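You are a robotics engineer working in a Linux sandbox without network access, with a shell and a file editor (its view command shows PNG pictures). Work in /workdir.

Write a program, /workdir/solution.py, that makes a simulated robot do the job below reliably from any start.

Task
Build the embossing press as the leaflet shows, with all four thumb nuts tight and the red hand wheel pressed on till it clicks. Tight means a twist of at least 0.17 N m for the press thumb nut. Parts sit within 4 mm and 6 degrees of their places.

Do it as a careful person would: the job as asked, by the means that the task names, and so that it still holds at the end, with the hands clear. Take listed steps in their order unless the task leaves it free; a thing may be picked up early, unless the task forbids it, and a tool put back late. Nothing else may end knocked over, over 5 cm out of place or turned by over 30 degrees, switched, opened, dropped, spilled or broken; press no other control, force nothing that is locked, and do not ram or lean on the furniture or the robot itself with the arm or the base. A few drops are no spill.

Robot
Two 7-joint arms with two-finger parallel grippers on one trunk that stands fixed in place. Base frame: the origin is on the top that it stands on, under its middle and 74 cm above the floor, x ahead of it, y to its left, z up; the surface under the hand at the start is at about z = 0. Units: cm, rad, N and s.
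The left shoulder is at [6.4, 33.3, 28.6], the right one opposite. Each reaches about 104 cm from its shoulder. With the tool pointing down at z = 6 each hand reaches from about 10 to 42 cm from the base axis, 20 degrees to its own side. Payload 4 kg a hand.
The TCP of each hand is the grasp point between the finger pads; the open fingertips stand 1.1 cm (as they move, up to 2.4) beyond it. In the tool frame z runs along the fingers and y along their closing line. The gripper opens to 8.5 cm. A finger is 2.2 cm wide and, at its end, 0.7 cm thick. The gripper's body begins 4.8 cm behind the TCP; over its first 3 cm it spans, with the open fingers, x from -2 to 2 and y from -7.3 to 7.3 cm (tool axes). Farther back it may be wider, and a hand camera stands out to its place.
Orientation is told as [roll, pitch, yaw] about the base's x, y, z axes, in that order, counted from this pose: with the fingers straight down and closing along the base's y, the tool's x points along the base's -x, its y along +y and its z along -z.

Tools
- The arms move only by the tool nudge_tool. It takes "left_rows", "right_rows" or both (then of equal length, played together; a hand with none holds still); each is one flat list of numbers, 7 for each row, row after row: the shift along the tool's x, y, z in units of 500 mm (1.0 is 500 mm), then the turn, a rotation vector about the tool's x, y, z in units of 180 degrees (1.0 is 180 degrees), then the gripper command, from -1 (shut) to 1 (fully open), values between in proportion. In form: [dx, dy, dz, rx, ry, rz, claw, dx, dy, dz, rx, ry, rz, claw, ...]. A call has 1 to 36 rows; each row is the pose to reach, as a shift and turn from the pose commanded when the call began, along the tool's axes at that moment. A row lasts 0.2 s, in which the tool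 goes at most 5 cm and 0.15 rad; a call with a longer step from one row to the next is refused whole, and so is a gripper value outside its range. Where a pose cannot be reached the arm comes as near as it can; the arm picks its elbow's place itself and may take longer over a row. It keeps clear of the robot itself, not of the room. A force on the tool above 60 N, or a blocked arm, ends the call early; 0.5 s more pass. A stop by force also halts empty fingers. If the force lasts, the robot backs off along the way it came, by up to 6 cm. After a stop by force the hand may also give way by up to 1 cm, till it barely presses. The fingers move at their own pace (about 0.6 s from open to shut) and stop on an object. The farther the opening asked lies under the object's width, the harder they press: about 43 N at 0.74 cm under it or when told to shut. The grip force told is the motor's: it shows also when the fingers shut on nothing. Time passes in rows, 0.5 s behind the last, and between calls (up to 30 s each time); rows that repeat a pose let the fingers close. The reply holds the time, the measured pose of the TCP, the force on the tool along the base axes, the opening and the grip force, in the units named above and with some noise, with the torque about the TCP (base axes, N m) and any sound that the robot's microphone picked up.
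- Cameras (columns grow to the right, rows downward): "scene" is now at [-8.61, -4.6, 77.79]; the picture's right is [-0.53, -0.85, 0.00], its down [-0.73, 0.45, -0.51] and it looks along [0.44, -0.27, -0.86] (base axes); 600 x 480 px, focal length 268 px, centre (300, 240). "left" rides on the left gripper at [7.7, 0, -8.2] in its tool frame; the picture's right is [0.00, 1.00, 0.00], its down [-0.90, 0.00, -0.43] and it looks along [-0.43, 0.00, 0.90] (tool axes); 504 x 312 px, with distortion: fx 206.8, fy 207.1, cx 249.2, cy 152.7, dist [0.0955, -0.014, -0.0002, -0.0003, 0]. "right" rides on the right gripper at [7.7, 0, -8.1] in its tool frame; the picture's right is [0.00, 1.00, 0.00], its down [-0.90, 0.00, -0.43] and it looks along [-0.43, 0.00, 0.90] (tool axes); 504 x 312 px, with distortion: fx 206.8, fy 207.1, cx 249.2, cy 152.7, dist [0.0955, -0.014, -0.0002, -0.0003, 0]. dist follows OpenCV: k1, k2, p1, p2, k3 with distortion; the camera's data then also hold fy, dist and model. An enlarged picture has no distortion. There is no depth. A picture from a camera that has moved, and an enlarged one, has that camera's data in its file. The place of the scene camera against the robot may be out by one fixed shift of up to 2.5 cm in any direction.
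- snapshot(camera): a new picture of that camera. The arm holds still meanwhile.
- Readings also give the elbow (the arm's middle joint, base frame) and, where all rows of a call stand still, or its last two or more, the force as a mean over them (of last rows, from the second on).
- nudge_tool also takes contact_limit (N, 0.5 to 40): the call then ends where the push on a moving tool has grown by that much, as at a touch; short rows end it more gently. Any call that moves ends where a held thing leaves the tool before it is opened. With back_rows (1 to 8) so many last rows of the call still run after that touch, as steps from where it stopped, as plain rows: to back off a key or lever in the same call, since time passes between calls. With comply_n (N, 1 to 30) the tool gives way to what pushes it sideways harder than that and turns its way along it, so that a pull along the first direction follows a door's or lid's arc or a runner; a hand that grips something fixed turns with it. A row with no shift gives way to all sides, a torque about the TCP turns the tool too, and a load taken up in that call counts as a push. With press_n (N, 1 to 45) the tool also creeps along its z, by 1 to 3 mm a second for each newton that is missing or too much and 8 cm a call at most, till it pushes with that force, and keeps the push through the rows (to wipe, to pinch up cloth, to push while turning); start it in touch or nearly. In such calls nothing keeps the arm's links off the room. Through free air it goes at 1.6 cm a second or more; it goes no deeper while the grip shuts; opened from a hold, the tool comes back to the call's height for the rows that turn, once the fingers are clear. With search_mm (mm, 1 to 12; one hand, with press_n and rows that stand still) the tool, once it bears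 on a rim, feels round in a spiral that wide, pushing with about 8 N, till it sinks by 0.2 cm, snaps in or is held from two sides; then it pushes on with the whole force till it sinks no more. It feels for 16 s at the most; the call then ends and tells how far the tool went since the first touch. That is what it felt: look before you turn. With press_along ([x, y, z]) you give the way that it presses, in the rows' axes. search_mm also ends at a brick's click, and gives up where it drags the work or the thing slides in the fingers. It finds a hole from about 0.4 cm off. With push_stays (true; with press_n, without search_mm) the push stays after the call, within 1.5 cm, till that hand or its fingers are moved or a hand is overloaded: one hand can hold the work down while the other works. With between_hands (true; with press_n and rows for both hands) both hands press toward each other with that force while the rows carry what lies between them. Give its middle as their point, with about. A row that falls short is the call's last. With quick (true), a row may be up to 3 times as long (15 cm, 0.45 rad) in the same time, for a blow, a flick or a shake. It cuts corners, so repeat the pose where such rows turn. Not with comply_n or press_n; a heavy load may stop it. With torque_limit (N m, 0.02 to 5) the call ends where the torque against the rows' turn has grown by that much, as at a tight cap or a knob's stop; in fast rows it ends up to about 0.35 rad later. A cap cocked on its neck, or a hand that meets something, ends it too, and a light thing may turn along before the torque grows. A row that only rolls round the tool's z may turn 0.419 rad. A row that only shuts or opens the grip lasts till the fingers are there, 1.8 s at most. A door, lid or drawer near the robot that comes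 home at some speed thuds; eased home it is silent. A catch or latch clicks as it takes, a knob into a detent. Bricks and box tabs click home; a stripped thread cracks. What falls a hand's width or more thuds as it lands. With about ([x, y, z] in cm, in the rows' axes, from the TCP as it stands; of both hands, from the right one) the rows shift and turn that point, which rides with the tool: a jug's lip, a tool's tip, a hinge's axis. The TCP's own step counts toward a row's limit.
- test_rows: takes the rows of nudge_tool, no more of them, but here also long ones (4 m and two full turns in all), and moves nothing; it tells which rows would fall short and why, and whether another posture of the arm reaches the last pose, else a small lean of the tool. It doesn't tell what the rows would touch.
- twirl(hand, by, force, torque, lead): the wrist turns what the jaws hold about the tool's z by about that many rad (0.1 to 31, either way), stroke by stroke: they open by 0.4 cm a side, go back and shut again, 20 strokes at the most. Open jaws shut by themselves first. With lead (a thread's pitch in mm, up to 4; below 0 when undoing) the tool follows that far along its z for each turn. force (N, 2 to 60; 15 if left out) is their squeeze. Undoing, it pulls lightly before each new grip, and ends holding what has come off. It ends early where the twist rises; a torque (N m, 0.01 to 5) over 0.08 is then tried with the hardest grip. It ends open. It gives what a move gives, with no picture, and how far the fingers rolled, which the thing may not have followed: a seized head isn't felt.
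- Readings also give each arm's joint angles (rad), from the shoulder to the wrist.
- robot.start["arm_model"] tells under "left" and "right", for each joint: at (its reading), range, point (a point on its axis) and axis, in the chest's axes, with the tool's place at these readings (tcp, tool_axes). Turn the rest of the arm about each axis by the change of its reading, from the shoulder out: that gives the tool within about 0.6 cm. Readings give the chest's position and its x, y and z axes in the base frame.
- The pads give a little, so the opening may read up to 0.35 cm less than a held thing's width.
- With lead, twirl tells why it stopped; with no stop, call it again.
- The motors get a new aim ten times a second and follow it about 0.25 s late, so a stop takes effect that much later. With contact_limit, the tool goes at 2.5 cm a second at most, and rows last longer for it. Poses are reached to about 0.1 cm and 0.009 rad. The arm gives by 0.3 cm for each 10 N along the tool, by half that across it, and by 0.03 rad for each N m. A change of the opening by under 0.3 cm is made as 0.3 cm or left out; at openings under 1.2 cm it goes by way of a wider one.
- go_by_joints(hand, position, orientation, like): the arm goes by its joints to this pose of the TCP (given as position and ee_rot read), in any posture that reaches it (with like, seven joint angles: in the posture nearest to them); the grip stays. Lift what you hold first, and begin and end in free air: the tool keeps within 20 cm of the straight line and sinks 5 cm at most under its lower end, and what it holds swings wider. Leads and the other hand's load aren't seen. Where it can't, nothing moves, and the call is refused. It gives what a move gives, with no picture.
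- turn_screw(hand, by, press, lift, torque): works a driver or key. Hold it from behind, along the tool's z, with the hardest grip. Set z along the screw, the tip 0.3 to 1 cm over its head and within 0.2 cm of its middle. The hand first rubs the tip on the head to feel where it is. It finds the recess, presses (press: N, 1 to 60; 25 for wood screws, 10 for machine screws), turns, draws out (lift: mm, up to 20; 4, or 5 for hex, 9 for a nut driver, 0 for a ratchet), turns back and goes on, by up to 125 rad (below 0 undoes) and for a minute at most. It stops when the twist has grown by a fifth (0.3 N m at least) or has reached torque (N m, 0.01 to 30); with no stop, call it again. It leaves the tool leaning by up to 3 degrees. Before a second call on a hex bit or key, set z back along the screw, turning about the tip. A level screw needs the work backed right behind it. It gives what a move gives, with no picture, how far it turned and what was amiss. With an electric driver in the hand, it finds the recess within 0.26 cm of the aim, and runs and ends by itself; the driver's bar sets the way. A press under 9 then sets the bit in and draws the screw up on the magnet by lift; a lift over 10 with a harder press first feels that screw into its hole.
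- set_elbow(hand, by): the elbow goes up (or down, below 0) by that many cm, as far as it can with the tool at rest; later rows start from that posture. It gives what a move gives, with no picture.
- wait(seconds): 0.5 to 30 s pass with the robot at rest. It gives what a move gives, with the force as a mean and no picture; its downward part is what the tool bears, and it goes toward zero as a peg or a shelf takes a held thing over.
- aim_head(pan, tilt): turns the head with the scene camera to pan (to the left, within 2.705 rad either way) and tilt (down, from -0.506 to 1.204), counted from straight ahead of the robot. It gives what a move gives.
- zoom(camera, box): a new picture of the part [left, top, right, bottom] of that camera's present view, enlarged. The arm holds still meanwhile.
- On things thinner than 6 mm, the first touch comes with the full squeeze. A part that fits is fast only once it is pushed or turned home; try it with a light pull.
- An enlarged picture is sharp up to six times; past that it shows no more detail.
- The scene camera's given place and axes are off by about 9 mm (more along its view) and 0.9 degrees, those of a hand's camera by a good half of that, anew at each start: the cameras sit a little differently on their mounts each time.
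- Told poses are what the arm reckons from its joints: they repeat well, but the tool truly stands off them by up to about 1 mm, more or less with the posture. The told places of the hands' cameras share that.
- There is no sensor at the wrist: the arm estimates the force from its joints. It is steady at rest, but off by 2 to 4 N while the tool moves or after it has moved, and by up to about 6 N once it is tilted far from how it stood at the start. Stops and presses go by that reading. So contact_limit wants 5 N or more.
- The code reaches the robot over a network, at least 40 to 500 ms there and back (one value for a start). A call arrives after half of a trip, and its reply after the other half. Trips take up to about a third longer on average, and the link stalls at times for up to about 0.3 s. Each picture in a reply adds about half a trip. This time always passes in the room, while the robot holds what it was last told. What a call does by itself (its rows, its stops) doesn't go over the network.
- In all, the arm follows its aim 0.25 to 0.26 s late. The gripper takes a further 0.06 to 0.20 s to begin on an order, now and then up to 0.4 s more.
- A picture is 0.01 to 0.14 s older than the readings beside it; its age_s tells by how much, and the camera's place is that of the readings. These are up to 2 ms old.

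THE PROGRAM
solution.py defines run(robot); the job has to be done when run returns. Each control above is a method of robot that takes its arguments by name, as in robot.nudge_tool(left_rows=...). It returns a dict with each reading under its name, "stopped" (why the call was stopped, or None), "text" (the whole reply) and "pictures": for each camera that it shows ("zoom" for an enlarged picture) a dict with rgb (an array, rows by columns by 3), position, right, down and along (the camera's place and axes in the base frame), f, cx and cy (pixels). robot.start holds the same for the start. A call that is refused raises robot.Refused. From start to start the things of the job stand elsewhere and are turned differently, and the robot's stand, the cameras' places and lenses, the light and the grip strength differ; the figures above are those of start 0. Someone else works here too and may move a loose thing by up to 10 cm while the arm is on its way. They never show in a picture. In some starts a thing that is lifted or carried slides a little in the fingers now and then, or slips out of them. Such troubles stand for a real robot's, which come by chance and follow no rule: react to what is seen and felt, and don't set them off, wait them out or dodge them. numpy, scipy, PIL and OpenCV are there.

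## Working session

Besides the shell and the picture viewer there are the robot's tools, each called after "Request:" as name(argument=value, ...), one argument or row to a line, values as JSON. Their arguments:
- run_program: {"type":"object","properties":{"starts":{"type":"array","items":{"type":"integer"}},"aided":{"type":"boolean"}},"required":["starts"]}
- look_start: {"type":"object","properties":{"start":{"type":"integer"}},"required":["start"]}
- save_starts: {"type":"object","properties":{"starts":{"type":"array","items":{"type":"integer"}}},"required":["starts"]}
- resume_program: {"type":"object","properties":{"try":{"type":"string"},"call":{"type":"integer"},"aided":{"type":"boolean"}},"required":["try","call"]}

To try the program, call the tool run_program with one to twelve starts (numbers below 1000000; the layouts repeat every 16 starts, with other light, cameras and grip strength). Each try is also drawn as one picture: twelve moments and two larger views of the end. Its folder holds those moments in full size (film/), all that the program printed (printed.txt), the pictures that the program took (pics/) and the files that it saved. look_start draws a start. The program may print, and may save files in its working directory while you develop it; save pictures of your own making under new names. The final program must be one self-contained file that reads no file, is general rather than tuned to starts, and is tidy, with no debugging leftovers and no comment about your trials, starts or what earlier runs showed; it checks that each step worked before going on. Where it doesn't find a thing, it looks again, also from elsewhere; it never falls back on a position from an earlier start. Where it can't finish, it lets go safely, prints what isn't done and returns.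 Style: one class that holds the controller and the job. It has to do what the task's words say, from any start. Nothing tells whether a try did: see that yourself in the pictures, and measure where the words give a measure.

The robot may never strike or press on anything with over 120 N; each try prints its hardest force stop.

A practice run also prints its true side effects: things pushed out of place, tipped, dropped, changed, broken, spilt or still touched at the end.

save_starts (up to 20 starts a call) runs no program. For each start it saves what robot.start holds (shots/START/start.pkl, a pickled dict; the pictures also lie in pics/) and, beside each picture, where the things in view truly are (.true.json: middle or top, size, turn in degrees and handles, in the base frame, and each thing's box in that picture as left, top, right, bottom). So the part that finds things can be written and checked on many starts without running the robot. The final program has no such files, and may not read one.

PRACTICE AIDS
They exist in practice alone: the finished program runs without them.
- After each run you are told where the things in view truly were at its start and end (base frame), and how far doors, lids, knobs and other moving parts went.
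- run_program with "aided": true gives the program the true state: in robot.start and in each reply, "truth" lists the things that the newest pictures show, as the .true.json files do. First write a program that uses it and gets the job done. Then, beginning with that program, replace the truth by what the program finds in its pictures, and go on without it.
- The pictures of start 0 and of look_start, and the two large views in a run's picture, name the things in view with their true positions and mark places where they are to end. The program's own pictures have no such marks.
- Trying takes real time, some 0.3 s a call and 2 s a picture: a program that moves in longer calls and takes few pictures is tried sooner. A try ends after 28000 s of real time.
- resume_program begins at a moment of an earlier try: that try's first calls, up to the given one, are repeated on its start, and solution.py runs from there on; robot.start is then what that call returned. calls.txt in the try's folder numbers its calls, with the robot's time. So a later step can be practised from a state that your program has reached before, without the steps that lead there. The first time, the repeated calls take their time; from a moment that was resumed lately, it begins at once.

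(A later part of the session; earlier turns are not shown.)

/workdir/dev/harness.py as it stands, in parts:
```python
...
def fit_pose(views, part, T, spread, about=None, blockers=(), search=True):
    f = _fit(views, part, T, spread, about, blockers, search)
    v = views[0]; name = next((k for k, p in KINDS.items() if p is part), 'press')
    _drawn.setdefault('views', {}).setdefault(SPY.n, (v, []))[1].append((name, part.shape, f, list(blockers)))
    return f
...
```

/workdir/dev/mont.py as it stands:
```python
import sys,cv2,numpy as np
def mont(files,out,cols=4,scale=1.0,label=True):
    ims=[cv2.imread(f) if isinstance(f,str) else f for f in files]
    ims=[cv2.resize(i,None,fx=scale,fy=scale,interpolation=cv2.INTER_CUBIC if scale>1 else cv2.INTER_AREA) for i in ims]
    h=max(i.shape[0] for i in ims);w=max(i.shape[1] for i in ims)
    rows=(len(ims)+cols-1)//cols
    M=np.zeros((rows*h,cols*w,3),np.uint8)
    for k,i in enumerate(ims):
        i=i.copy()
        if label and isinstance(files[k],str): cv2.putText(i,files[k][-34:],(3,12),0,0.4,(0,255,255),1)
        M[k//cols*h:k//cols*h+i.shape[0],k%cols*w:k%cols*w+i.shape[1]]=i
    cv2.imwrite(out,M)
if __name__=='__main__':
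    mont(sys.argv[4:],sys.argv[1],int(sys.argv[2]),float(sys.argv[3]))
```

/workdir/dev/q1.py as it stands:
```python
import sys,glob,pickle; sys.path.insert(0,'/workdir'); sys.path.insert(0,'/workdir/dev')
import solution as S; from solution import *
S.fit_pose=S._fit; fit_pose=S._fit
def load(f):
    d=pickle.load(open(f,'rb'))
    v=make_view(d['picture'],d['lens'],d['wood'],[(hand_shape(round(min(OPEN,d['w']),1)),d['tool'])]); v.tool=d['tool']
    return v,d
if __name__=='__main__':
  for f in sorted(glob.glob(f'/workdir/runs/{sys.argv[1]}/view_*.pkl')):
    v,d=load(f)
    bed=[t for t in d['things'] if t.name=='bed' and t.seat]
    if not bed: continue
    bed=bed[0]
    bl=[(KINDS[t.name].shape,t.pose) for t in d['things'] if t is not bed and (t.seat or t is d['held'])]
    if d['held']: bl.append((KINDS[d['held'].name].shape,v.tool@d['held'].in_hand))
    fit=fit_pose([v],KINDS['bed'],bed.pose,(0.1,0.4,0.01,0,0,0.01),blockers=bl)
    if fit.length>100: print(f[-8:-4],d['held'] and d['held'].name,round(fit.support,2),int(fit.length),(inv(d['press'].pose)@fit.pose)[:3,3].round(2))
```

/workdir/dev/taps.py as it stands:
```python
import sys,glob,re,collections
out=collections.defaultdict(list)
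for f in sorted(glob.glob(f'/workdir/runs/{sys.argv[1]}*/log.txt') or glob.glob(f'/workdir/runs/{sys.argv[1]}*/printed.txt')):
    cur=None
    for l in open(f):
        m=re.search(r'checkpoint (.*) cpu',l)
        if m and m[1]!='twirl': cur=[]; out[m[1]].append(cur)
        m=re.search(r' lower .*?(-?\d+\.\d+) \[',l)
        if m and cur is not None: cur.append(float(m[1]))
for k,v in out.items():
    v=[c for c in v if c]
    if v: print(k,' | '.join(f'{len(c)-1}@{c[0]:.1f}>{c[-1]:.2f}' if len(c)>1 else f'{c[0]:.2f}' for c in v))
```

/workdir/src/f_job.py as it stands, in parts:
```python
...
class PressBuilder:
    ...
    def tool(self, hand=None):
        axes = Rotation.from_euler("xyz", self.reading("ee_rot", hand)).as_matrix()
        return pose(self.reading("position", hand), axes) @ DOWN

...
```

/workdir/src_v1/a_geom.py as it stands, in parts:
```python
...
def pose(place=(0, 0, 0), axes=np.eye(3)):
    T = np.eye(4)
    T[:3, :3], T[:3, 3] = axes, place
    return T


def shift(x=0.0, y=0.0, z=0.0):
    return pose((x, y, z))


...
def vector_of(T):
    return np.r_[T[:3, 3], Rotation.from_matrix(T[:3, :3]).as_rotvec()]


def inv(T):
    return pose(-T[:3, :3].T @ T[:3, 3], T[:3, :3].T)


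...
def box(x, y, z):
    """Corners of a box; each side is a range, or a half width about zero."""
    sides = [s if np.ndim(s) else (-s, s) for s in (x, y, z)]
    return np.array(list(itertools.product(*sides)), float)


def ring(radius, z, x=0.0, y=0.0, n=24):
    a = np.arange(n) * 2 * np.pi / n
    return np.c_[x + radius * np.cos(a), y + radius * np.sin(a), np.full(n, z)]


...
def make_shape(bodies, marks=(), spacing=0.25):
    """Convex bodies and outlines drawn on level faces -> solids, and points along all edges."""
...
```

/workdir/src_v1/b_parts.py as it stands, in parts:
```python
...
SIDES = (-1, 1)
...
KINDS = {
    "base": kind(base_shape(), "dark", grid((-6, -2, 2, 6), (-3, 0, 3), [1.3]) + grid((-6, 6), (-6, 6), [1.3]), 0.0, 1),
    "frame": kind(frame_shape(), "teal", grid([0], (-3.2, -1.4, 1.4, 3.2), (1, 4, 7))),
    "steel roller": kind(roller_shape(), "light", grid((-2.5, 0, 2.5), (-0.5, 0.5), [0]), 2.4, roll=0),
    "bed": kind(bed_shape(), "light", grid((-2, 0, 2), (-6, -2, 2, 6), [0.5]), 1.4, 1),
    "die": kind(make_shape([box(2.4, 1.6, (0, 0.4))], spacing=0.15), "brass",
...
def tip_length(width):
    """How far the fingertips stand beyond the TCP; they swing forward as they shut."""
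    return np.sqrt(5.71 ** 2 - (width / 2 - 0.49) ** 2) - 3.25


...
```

```bash
cd /workdir && python3 - <<'E'
import glob,re,numpy as np
for f in sorted(glob.glob('runs/019_start*/printed.txt')):
    cur=None; out=[]
    for l in open(f):
        m=re.search(r'checkpoint (.*) cpu',l)
        if m: cur=m[1]
        m=re.search(r'observe (\S+) \[(.*?)\] (\S+) \[(.*?)\]',l)
        if m:
            v=np.array(m[2].split(),float); p=np.array(m[4].split(),float)
            if np.linalg.norm(v[:3])>0.2 or np.abs(v[3:]).max()>0.025 or float(m[1])<0.55 or float(m[3])<0.75: out.append(f'{cur}:{m[1]} {v.round(2)} p{m[3]} {p[:2].round(2)}')
    print(f[5:17]); print('\n'.join('   '+o for o in out))
E
python3 - <<'E'
import json
for s in (0,5):
    d=json.load(open(f'/workdir/shots/{s}/pics/000_scene.true.json'))
    for t in (d if isinstance(d,list) else d.get('things',d)):
        if 'nut' not in t['name']: print(s,{k:v for k,v in t.items() if k not in('box','handles')})
E
tail -12 runs/019_start48/printed.txt | cut -c1-200; sed -n 1,60p runs/019_start49/printed.txt | grep -v "#" | cut -c1-200 | tail -32
```

```text
019_start48/
   bed:0.606 [-0.    0.01  0.01 -0.   -0.01  0.  ] p0.695 [-0.04  0.28]
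   die:0.860 [ 0.23 -0.02 -0.11  0.   -0.07 -0.  ] p0.828 [ 0.02 -0.23]
   die:0.844 [-0.16 -0.01  0.06  0.    0.04 -0.  ] p0.801 [-0.01  0.02]
019_start49/
   frame:0.870 [-0.2  -0.01  0.1  -0.    0.   -0.  ] p0.857 [-0.07 -0.02]
019_start50/

019_start51/
   bed:0.845 [ 0.02  0.01 -0.04 -0.    0.02  0.  ] p0.730 [-0.27 -0.07]
019_start52/
   top plate:0.894 [ 0.1  -0.02  0.28 -0.   -0.01 -0.  ] p0.897 [-0.01  0.03]
019_start53/

019_start54/

019_start55/
   top plate:0.901 [ 0.21 -0.04 -0.06  0.    0.    0.  ] p0.811 [0.   0.01]
   wheel:0.678 [ 0.11  0.04 -0.17  0.    0.01  0.  ] p0.902 [-0.1   0.06]
0 {'name': 'embossing press base', 'centre': [24.4, -40.5, 6.3], 'size': [14.4, 14.0, 12.6], 'yaw': 169.0, 'tilt': 0, 'foot_top_z': [0.0, 12.6]}
0 {'name': 'teal side frame', 'centre': [21.2, -74.0, 5.0], 'size': [1.4, 7.2, 8.8], 'yaw': 95.0, 'tilt': 0, 'foot_top_z': [0.6, 9.4]}
0 {'name': 'orange pressure block', 'centre': [17.6, -61.3, 1.7], 'size': [2.1, 2.2, 2.2], 'yaw': 95.0, 'tilt': 0, 'foot_top_z': [0.6, 2.8]}
0 {'name': 'teal side frame', 'centre': [20.7, -68.5, 5.0], 'size': [1.4, 7.2, 8.8], 'yaw': 95.0, 'tilt': 0, 'foot_top_z': [0.6, 9.4]}
0 {'name': 'orange pressure block', 'centre': [23.1, -60.8, 1.7], 'size': [2.1, 2.2, 2.2], 'yaw': 95.0, 'tilt': 0, 'foot_top_z': [0.6, 2.8]}
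0 {'name': 'steel roller', 'centre': [30.0, -65.7, 2.4], 'size': [3.0, 3.0, 10.4], 'yaw': 111.0, 'tilt': 90, 'foot_top_z': [0.9, 3.9]}
0 {'name': 'black drive roller', 'centre': [37.5, -65.0, 2.4], 'size': [3.0, 3.0, 12.6], 'yaw': -95.0, 'tilt': 90, 'foot_top_z': [0.9, 3.9]}
0 {'name': 'white press bed', 'centre': [30.6, -17.4, 1.9], 'size': [5.6, 15.0, 1.0], 'yaw': 81.0, 'tilt': 0, 'foot_top_z': [1.4, 2.4]}
0 {'name': 'brass star die', 'centre': [37.1, -11.0, 1.6], 'size': [4.8, 3.2, 0.4], 'yaw': 81.0, 'tilt': 0, 'foot_top_z': [1.4, 1.9]}
0 {'name': 'teal top plate', 'centre': [17.3, -12.0, 2.1], 'size': [10.4, 7.4, 3.0], 'yaw': 81.0, 'tilt': 0, 'foot_top_z': [0.6, 3.6]}
0 {'name': 'red hand wheel', 'centre': [28.8, -9.0, 1.7], 'size': [5.2, 5.2, 2.2], 'yaw': 81.0, 'tilt': 0, 'foot_top_z': [0.6, 2.8]}
0 {'name': 'press roller tray', 'centre': [29.0, -65.8, 0.9], 'size': [24.0, 30.0, 1.8], 'yaw': 95.0, 'tilt': 0, 'foot_top_z': [0.0, 1.8]}
5 {'name': 'embossing press base', 'centre': [23.4, -39.9, 6.3], 'size': [14.4, 14.0, 12.6], 'yaw': -55.0, 'tilt': 0, 'foot_top_z': [0.0, 12.6]}
5 {'name': 'teal side frame', 'centre': [21.9, -73.3, 5.0], 'size': [1.4, 7.2, 8.8], 'yaw': 88.0, 'tilt': 0, 'foot_top_z': [0.6, 9.4]}
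5 {'name': 'orange pressure block', 'centre': [19.9, -60.2, 1.7], 'size': [2.1, 2.2, 2.2], 'yaw': 88.0, 'tilt': 0, 'foot_top_z': [0.6, 2.8]}
5 {'name': 'teal side frame', 'centre': [22.1, -67.8, 5.0], 'size': [1.4, 7.2, 8.8], 'yaw': 88.0, 'tilt': 0, 'foot_top_z': [0.6, 9.4]}
5 {'name': 'orange pressure block', 'centre': [25.4, -60.4, 1.7], 'size': [2.1, 2.2, 2.2], 'yaw': 88.0, 'tilt': 0, 'foot_top_z': [0.6, 2.8]}
5 {'name': 'steel roller', 'centre': [31.7, -66.2, 2.4], 'size': [3.0, 3.0, 10.4], 'yaw': 103.0, 'tilt': 90, 'foot_top_z': [0.9, 3.9]}
5 {'name': 'black drive roller', 'centre': [39.2, -66.4, 2.4], 'size': [3.0, 3.0, 12.6], 'yaw': -102.0, 'tilt': 90, 'foot_top_z': [0.9, 3.9]}
5 {'name': 'white press bed', 'centre': [29.7, -17.6, 1.9], 'size': [5.6, 15.0, 1.0], 'yaw': 89.0, 'tilt': 0, 'foot_top_z': [1.4, 2.4]}
5 {'name': 'brass star die', 'centre': [35.3, -10.4, 1.6], 'size': [4.8, 3.2, 0.4], 'yaw': 89.0, 'tilt': 0, 'foot_top_z': [1.4, 1.9]}
5 {'name': 'teal top plate', 'centre': [15.7, -14.2, 2.1], 'size': [10.4, 7.4, 3.0], 'yaw': 89.0, 'tilt': 0, 'foot_top_z': [0.6, 3.6]}
5 {'name': 'red hand wheel', 'centre': [26.8, -9.6, 1.7], 'size': [5.2, 5.2, 2.2], 'yaw': 89.0, 'tilt': 0, 'foot_top_z': [0.6, 2.8]}
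5 {'name': 'press roller tray', 'centre': [30.7, -66.2, 0.9], 'size': [24.0, 30.0, 1.8], 'yaw': 88.0, 'tilt': 0, 'foot_top_z': [0.0, 1.8]}
  File "solution.py", line 1350, in run
    try: (globals().get('experiment') or Dev.build)(b)
         ~~~~~~~~~~~~~~~~~~~~~~~~~~~~~~~~~~~~~~~~~~^^^
  File "solution.py", line 1276, in build
    self.fit_part(self.todo[0])
    ~~~~~~~~~~~~~^^^^^^^^^^^^^^
  File "solution.py", line 1172, in fit_part
    raise RuntimeError("no grip")
RuntimeError: no grip
 264  515.8 === checkpoint trouble cpu 37
[('embossing press base', [35.5, -40.4, 6.3], -105.0, 0), ('teal side frame', [34.4, -44.3, 5.8], 75.0, 0), ('orange pressure block', [20.7, -70.6, 1.7], 96.0, 0), ('teal side frame', [36.5, -36.3, 5.
 269  522.4 === checkpoint end cpu 38
  49  107.9 recheck base 0.827 [-0.14   0.116 -0.    -0.     0.     0.005]
  68  145.4 calibrated [ 0.306 -0.113 -1.255 -0.003  0.01  -0.001] 0.001 6.989
  68  145.4 === checkpoint frame cpu 23
  68  145.4 plan frame 0.156
  71  150.6 recheck frame 0.753 [ 0.017 -0.013 -0.     0.    -0.    -0.003]
  79  161.8 grip None 7.21 [ 0.009 -0.001 -0.061  0.    -0.003  0.001]
  79  161.8 carry 0.257 [11. 13. 13. 13. 12. 11. 12. 17. 22. 22. 22. 22. 22.]
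  82  169.2 observe 0.866 [-0.17  -0.015  0.087 -0.001 -0.005 -0.   ] 0.872 [-0.006  0.025  0.001  0.     0.     0.001]
  86  174.8 lower row 7: CONTACT 11.072 [0. 0.]
  89  180.8 lower row 17: CONTACT 9.092 [0.07 0.  ]
  93  196.8 lower row 29: CONTACT -0.058 [0.07 0.  ]
  96  198.9 inspect frame 0.788 1587.035 [ 0.098 -0.051 -0.143  0.001 -0.001 -0.001]
  96  198.9 === checkpoint frame cpu 25
  96  198.9 plan frame 0.140
 100  206.2 recheck frame 0.829 [-0.029  0.015 -0.    -0.    -0.    -0.008]
 108  217.2 grip None 7.21 [-0.008  0.005  0.029 -0.005  0.003 -0.002]
 108  217.2 carry 0.314 [11. 11. 13. 13. 13. 13. 12. 12. 11. 14. 19. 22. 22.]
 111  224.8 observe 0.870 [-0.196 -0.01   0.102 -0.001  0.002 -0.   ] 0.857 [-0.071 -0.023 -0.011 -0.     0.    -0.003]
 117  245.8 lower row 7: CONTACT 0.230 [0. 0.]
 120  249.1 lower row 4: CONTACT 0.250 [0.07 0.  ]
 123  252.7 lower row 5: CONTACT 0.250 [-0.07  0.  ]
 126  255.9 lower row 4: CONTACT 0.250 [0.035 0.061]
 129  259.3 lower row 4: CONTACT 0.250 [-0.035 -0.061]
 132  262.6 lower row 4: CONTACT 0.250 [-0.035  0.061]
 135  266.2 lower row 5: CONTACT 0.270 [ 0.035 -0.061]
 138  269.4 lower row 4: CONTACT 0.270 [0.15 0.  ]
 141  272.8 lower row 5: CONTACT 0.220 [0.121 0.088]
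 144  276.4 lower row 5: CONTACT 0.240 [0.046 0.143]
 147  279.8 lower row 5: CONTACT 0.230 [-0.046  0.143]
 150  283.1 lower row 4: CONTACT 0.230 [-0.121  0.088]
 153  286.4 lower row 4: CONTACT 0.230 [-0.15  0.  ]
 156  289.7 lower row 4: CONTACT 0.220 [-0.121 -0.088]
```

```bash
cd /workdir && python3 dev/taps.py 019 && python3 dev/mont.py dev/m.png 2 0.8 runs/019_start50/fit_0084.jpg runs/019_start50/fit_0137.jpg runs/019_start50/fit_0215.jpg runs/019_start50/fit_0204.jpg
```

```text
frame 1@9.1>-0.04 | -0.05 | 2@11.1>-0.06 | 28@0.2>0.21 | 10@11.0>-0.13 | -0.13 | 1@11.1>-0.04 | 1@9.1>-0.05 | 2@9.1>-0.11 | 2@9.0>-0.08 | 2@9.1>-0.07 | -0.04 | 2@9.1>-0.08 | -0.06
steel roller 0.05 | 0.06 | 0.11 | 0.07 | 0.10 | 0.03
bed 0.11 | 0.04 | 1@0.6>0.14 | 0.02 | 0.07 | 0.13
die 0.04 | 8@0.5>0.14 | 1@0.4>0.07 | -0.02
drive roller 0.05 | 0.08 | 0.04 | 2@3.0>0.09
block -0.09 | 0.10 | 2@0.9>0.11 | -0.09 | -0.07 | -0.04 | -0.01
top plate 1@0.5>0.04 | 2@0.3>-0.04 | 12@2.4>0.00
nut 0.68 | 2@1.6>0.63 | 0.66 | 0.64 | 0.47 | 0.56 | 4@1.5>0.54 | 0.45 | 0.55 | 0.54 | 0.58 | 0.59
wheel -0.08 | -0.03 | 0.15
```

View /workdir/dev/m.png

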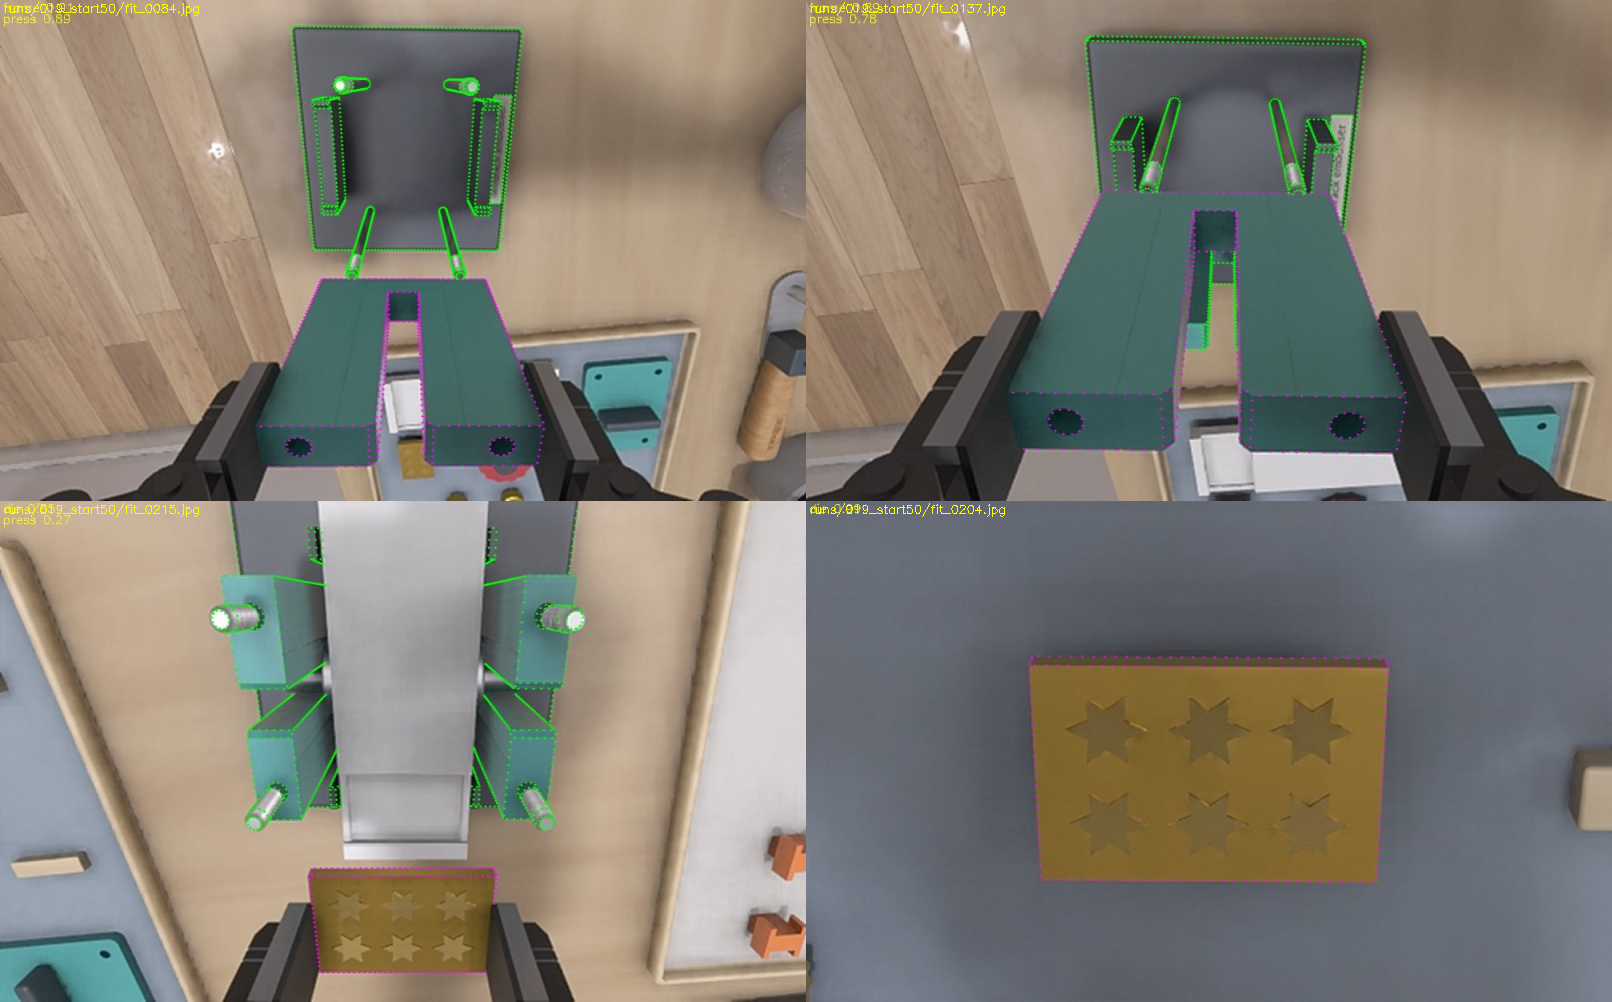

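```bash
cd /workdir && cat > dev/q3.py <<'E'
from q1 import *
def shape(w=3.6,t=0.7,h=8.8,s=0.625,b=0.0,hole=0.325):
    post = [(s, b), (w, b), (w, h), (s+0.195, h), (s, h-0.2)]
    posts = [np.array([[x, k * y, z] for x in (-t, t) for y, z in post]) for k in SIDES]
    return make_shape(posts + [box(t, s, (b, 1.3))], [ring(hole, h, 0, k * 2.6, 12) for k in SIDES])
V=[]
for f in sorted(glob.glob('/workdir/runs/019*/view_0[01]*.pkl')):
    d=pickle.load(open(f,'rb'))
    if d['held'] and d['held'].name=='frame': V.append(load(f))
print(len(V))
for kw in [{},dict(w=3.57),dict(w=3.54),dict(t=0.67),dict(h=8.75),dict(h=8.7),dict(b=0.1),dict(s=0.65),dict(w=3.57,t=0.68,h=8.78)]:
    part=Record(shape=shape(**kw),colour='teal',core=KINDS['frame'].core); out=[]
    for v,d in V:
        pads=v.tool@shift(z=tip_length(7.2)-0.6)
        f=fit_pose([v],part,v.tool@d['held'].in_hand,(0.2,0.05,0.2,0.005,0.04,0.005),pads,search=False)
        f=fit_pose([v],part,f.pose,(0.2,0.05,0.2,0.005,0.04,0.005),pads,search=False)
        out.append(np.r_[f.support,vector_of(inv(pads)@f.pose@inv(v.tool@d['held'].in_hand)@pads)])
    print(kw,np.median(out,axis=0).round(3),np.std(out,axis=0)[1:4].round(3))
E
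python3 dev/q3.py
```

```text
14
{} [ 0.884 -0.036 -0.013  0.101 -0.001 -0.002 -0.001] [0.083 0.051 0.031]
{'w': 3.57} [ 0.884  0.011 -0.012  0.04  -0.001 -0.005 -0.   ] [0.078 0.052 0.027]
{'w': 3.54} [ 0.875  0.056 -0.009 -0.01  -0.001 -0.008  0.   ] [0.079 0.053 0.026]
{'t': 0.67} [ 0.873  0.006 -0.014  0.054 -0.001 -0.002 -0.001] [0.079 0.054 0.031]
{'h': 8.75} [ 0.882 -0.041 -0.012  0.055 -0.001  0.001 -0.001] [0.083 0.051 0.032]
{'h': 8.7} [ 0.879 -0.046 -0.012  0.007 -0.001  0.004 -0.001] [0.082 0.051 0.032]
{'b': 0.1} [ 0.875 -0.035 -0.012  0.105 -0.001  0.004 -0.001] [0.083 0.051 0.032]
{'s': 0.65} [ 0.87  -0.049 -0.007  0.113 -0.    -0.001 -0.   ] [0.085 0.05  0.03 ]
{'w': 3.57, 't': 0.68, 'h': 8.78} [ 0.888  0.041 -0.011 -0.006 -0.001 -0.005 -0.   ] [0.077 0.053 0.028]
```

```bash
cd /workdir && grep -h -i "twirl" runs/011_start1/printed.txt runs/011_start10/printed.txt runs/011_start4/printed.txt | cut -c1-420 | head -24; grep -h "inspect" runs/019*/printed.txt | python3 -c "
import sys,re,collections,numpy as np
d=collections.defaultdict(list)
for l in sys.stdin:
    m=re.search(r'inspect (.*?) (\d\.\d+) (\S+) \[(.*?)\]',l)
    if m: d[m[1]].append([float(m[2]),float(m[3]),*map(float,m[4].split())])
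for k,v in d.items():
    v=np.array(v); print(k,len(v),'min',v.min(0).round(2),'max',v.max(0).round(2)[2:])
"; grep -h "pushed\|touch\|heard" runs/019*/printed.txt | cut -c1-250
```

```text
frame 13 min [ 7.9000e-01  1.5529e+03 -7.0000e-02 -6.0000e-02 -1.4000e-01 -0.0000e+00
 -0.0000e+00 -1.0000e-02] max [ 0.11  0.06 -0.04  0.    0.    0.01]
steel roller 6 min [ 5.2000e-01  5.0074e+02 -1.6000e-01 -6.0000e-02 -2.0000e-02 -0.0000e+00
 -1.0000e-02 -0.0000e+00] max [0.2  0.03 0.11 0.   0.   0.  ]
bed 6 min [ 7.200e-01  6.444e+02  2.000e-02 -5.000e-02  8.000e-02 -0.000e+00
 -0.000e+00 -1.000e-02] max [0.25 0.13 0.22 0.   0.   0.  ]
die 4 min [ 7.4000e-01  7.8829e+02 -7.0000e-02 -2.3000e-01  2.2000e-01 -1.0000e-02
 -0.0000e+00  0.0000e+00] max [0.06 0.04 0.36 0.01 0.   0.  ]
drive roller 4 min [ 6.900e-01  6.094e+02 -7.000e-02 -7.000e-02 -0.000e+00 -0.000e+00
 -0.000e+00 -1.000e-02] max [ 0.13  0.04  0.06 -0.    0.    0.  ]
block 7 min [ 8.5000e-01  7.1004e+02 -7.0000e-02 -7.0000e-02 -3.0000e-02 -1.0000e-02
 -0.0000e+00 -1.0000e-02] max [0.05 0.07 0.06 0.01 0.   0.01]
top plate 3 min [ 8.30000e-01  1.73753e+03  2.00000e-02 -4.00000e-02 -4.00000e-02
  0.00000e+00  0.00000e+00 -0.00000e+00] max [ 0.04 -0.02  0.07  0.    0.    0.01]
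nut 12 min [ 6.1000e-01  7.1384e+02 -1.0000e-01 -7.0000e-02  4.1000e-01 -1.0000e-02
 -0.0000e+00 -0.0000e+00] max [ 0.04 -0.    0.47 -0.    0.01  0.  ]
wheel 3 min [ 5.0000e-01  8.3618e+02 -4.0000e-02 -1.0000e-02  1.0000e-01 -0.0000e+00
 -0.0000e+00 -0.0000e+00] max [ 0.06  0.04  0.2  -0.    0.   -0.  ]
 479  957.5 touch row 17: CONTACT [-0.318  0.042  0.26 ]
   # 480 nudge_tool | heard: snap
 480  960.8 pushed 26 [-0.691 -0.048  0.081] [25.374  1.42   0.9  ] [-4.932  1.174 -2.3  ]
 427  771.6 touch row 18: CONTACT [-0.339  0.013  0.317]
   # 428 nudge_tool | heard: snap
 428  774.6 pushed 26 [-0.88  -0.071  0.117] [25.705 -0.636  1.6  ] [-7.463 -2.298  1.4  ]
 459  778.9 touch row 18: CONTACT [-0.287 -0.003  0.292]
   # 460 nudge_tool | heard: snap
 460  781.8 pushed 26 [-0.616  0.007  0.069] [26.065 -2.212  0.2  ] [-2.919 -0.225 -0.7  ]
```

```bash
cd /workdir && grep -l -i "twirl" runs/*/printed.txt; grep -h -i "twirl" runs/012_start1/printed.txt | cut -c1-520 | head -14; tail -5 runs/012_start1/calls.txt | cut -c1-300; ls runs/012_start1 | grep -v "^fit\|^view\|^state"
```

```text
runs/012_start1/printed.txt
runs/013_start1/printed.txt
runs/014_start1/printed.txt
   # 360 twirl | fingers rolled: 15.184 / strokes: 6
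 360  693.0 twirl 0.271 time: 693.0
   # 361 twirl | fingers rolled: 15.708 / strokes: 6
 361  763.5 twirl 0.061 time: 763.5
   # 385 twirl | fingers rolled: 17.977 / strokes: 6
 385  872.2 twirl 0.238 time: 872.2
   # 386 twirl | fingers rolled: 16.232 / strokes: 6
 386  943.5 twirl -0.112 time: 943.5
   # 410 twirl | fingers rolled: 15.533 / strokes: 6
 410 1042.5 twirl 0.283 time: 1042.5
   # 411 twirl | fingers rolled: 15.708 / strokes: 6
 411 1113.0 twirl 0.173 time: 1113.0
   # 435 twirl | fingers rolled: 15.01 / strokes: 6
 435 1211.6 twirl 0.362 time: 1211.6
535 1414.3 s nudge_tool
536 1415.3 s nudge_tool
537 1417.0 s nudge_tool
538 1418.0 s nudge_tool
539 1419.7 s nudge_tool
calls.txt
film
film.png
pics
printed.txt
solution.py
```

```bash
cd /workdir && grep -h -i "twirl" runs/013_start1/printed.txt runs/014_start1/printed.txt | cut -c1-620 | head -24; grep -n -A8 "360  693.0" runs/012_start1/printed.txt | cut -c1-400 | head -24; grep -n -A12 "def tighten" runs/012_start1/solution.py
```

```text
 359  631.0 === checkpoint twirl cpu 3
   # 360 twirl | fingers rolled: 15.184 / strokes: 6
 360  693.6 twirl 0.201 [ 0.976  0.942  1.845  2.309 -0.93   1.335 -3.063]
   # 361 twirl | fingers rolled: 15.708 / strokes: 6
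 361  764.2 twirl -0.108 [ 0.977  0.953  1.843  2.318 -0.942  1.33  -3.065]
   # 362 twirl | fingers rolled: 7.208 / strokes: 5 / stopped: the twist at the wrist rose to the torque asked for
 362  814.8 twirl -0.429 [ 0.843  0.349  1.15   2.323 -0.489  0.724 -1.087]
   # 362 twirl | fingers rolled: 7.994 / strokes: 4
 362  667.1 twirl 0.351 [-0.122  0.202 -0.056  2.274  0.014  0.667 -1.74 ]
   # 376 twirl | fingers rolled: 7.994 / strokes: 4
 376  725.9 twirl 0.061 [-0.185  0.208 -0.131  2.283  0.047  0.646 -0.949]
   # 377 twirl | fingers rolled: 7.994 / strokes: 4
 377  761.8 twirl -0.128 [ 0.977  0.496  1.431  2.321 -0.677  0.86  -1.777]
   # 378 twirl | fingers rolled: 6.248 / strokes: 5 / stopped: the twist at the wrist rose to the torque asked for
 378  801.2 twirl -0.168 [ 0.836  0.337  1.15   2.32  -0.482  0.731 -1.045]
72: 360  693.0 twirl 0.271 time: 693.0
73-left_position: [41.08, 32.98, 32.02]
74-left_ee_rot: [-0.002, -0.005, 1.571]
75-left_wrist_force: [-0.3, 0.3, 0.0]
76-left_mean force: [-0.28, 0.3, 0.01]
77-left_ft_torque: [-0.11, 0.05, -0.01]
78-left_grip_width: 8.53
79-left_gripper_force: 0.1
80-left_joint angles: [0.019, 0.105, 0.021, 1.705, 0.003, 1.328, 1.571]
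```

```bash
cd /workdir && cat runs/01[1-9]*/printed.txt | grep "   # \|REFUSED" | sed -E 's/^ +# [0-9]+ //; s/-?[0-9]+(\.[0-9]+)?/N/g' | cut -c1-200 | sort | uniq -c | sort -rn | head -30; python3 - <<'E'
import json,glob
seen={}
for f in glob.glob('/workdir/shots/*/pics/*.true.json'):
    d=json.load(open(f))
    for t in (d if isinstance(d,list) else d.get('things',d)): seen.setdefault(t['name'],[]).append((t.get('size'),t.get('foot_top_z')))
for k,v in seen.items(): print(k,len(v),v[0])
E
```

```text
    199 nudge_tool | row N: CONTACT
     13 twirl | fingers rolled: N / strokes: N
      5 nudge_tool | heard: snap
      2 twirl | fingers rolled: N / strokes: N / stopped: the twist at the wrist rose to the torque asked for
      1 nudge_tool | stops so far: N / row N: the arm was blocked (hand on something outside)
      1 nudge_tool | row N: the torque grew by the amount asked
      1 go_by_joints | heard: thud / stopped: the held thing left the tool
      1    REFUSED N go_by_joints it found no way there; nothing moved
embossing press base 48 ([14.4, 14.0, 12.6], [0.0, 12.6])
teal side frame 93 ([1.4, 7.2, 8.8], [0.6, 9.4])
orange pressure block 90 ([2.1, 2.2, 2.2], [0.6, 2.8])
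steel roller 48 ([3.0, 3.0, 10.4], [0.9, 3.9])
black drive roller 48 ([3.0, 3.0, 12.6], [0.9, 3.9])
white press bed 48 ([5.6, 15.0, 1.0], [1.4, 2.4])
brass star die 48 ([4.8, 3.2, 0.4], [1.4, 1.9])
teal top plate 48 ([10.4, 7.4, 3.0], [0.6, 3.6])
press thumb nut 192 ([2.4, 2.4, 1.4], [0.6, 2.0])
red hand wheel 48 ([5.2, 5.2, 2.2], [0.6, 2.8])
press roller tray 24 ([24.0, 30.0, 1.8], [0.0, 1.8])
iron type holder 9 ([21.1, 8.4, 2.1], [0.0, 2.1])
press bed tray 18 ([24.0, 30.0, 1.6], [0.0, 1.6])
roller handle 3 ([19.4, 3.2, 4.9], [0.0, 4.9])
```

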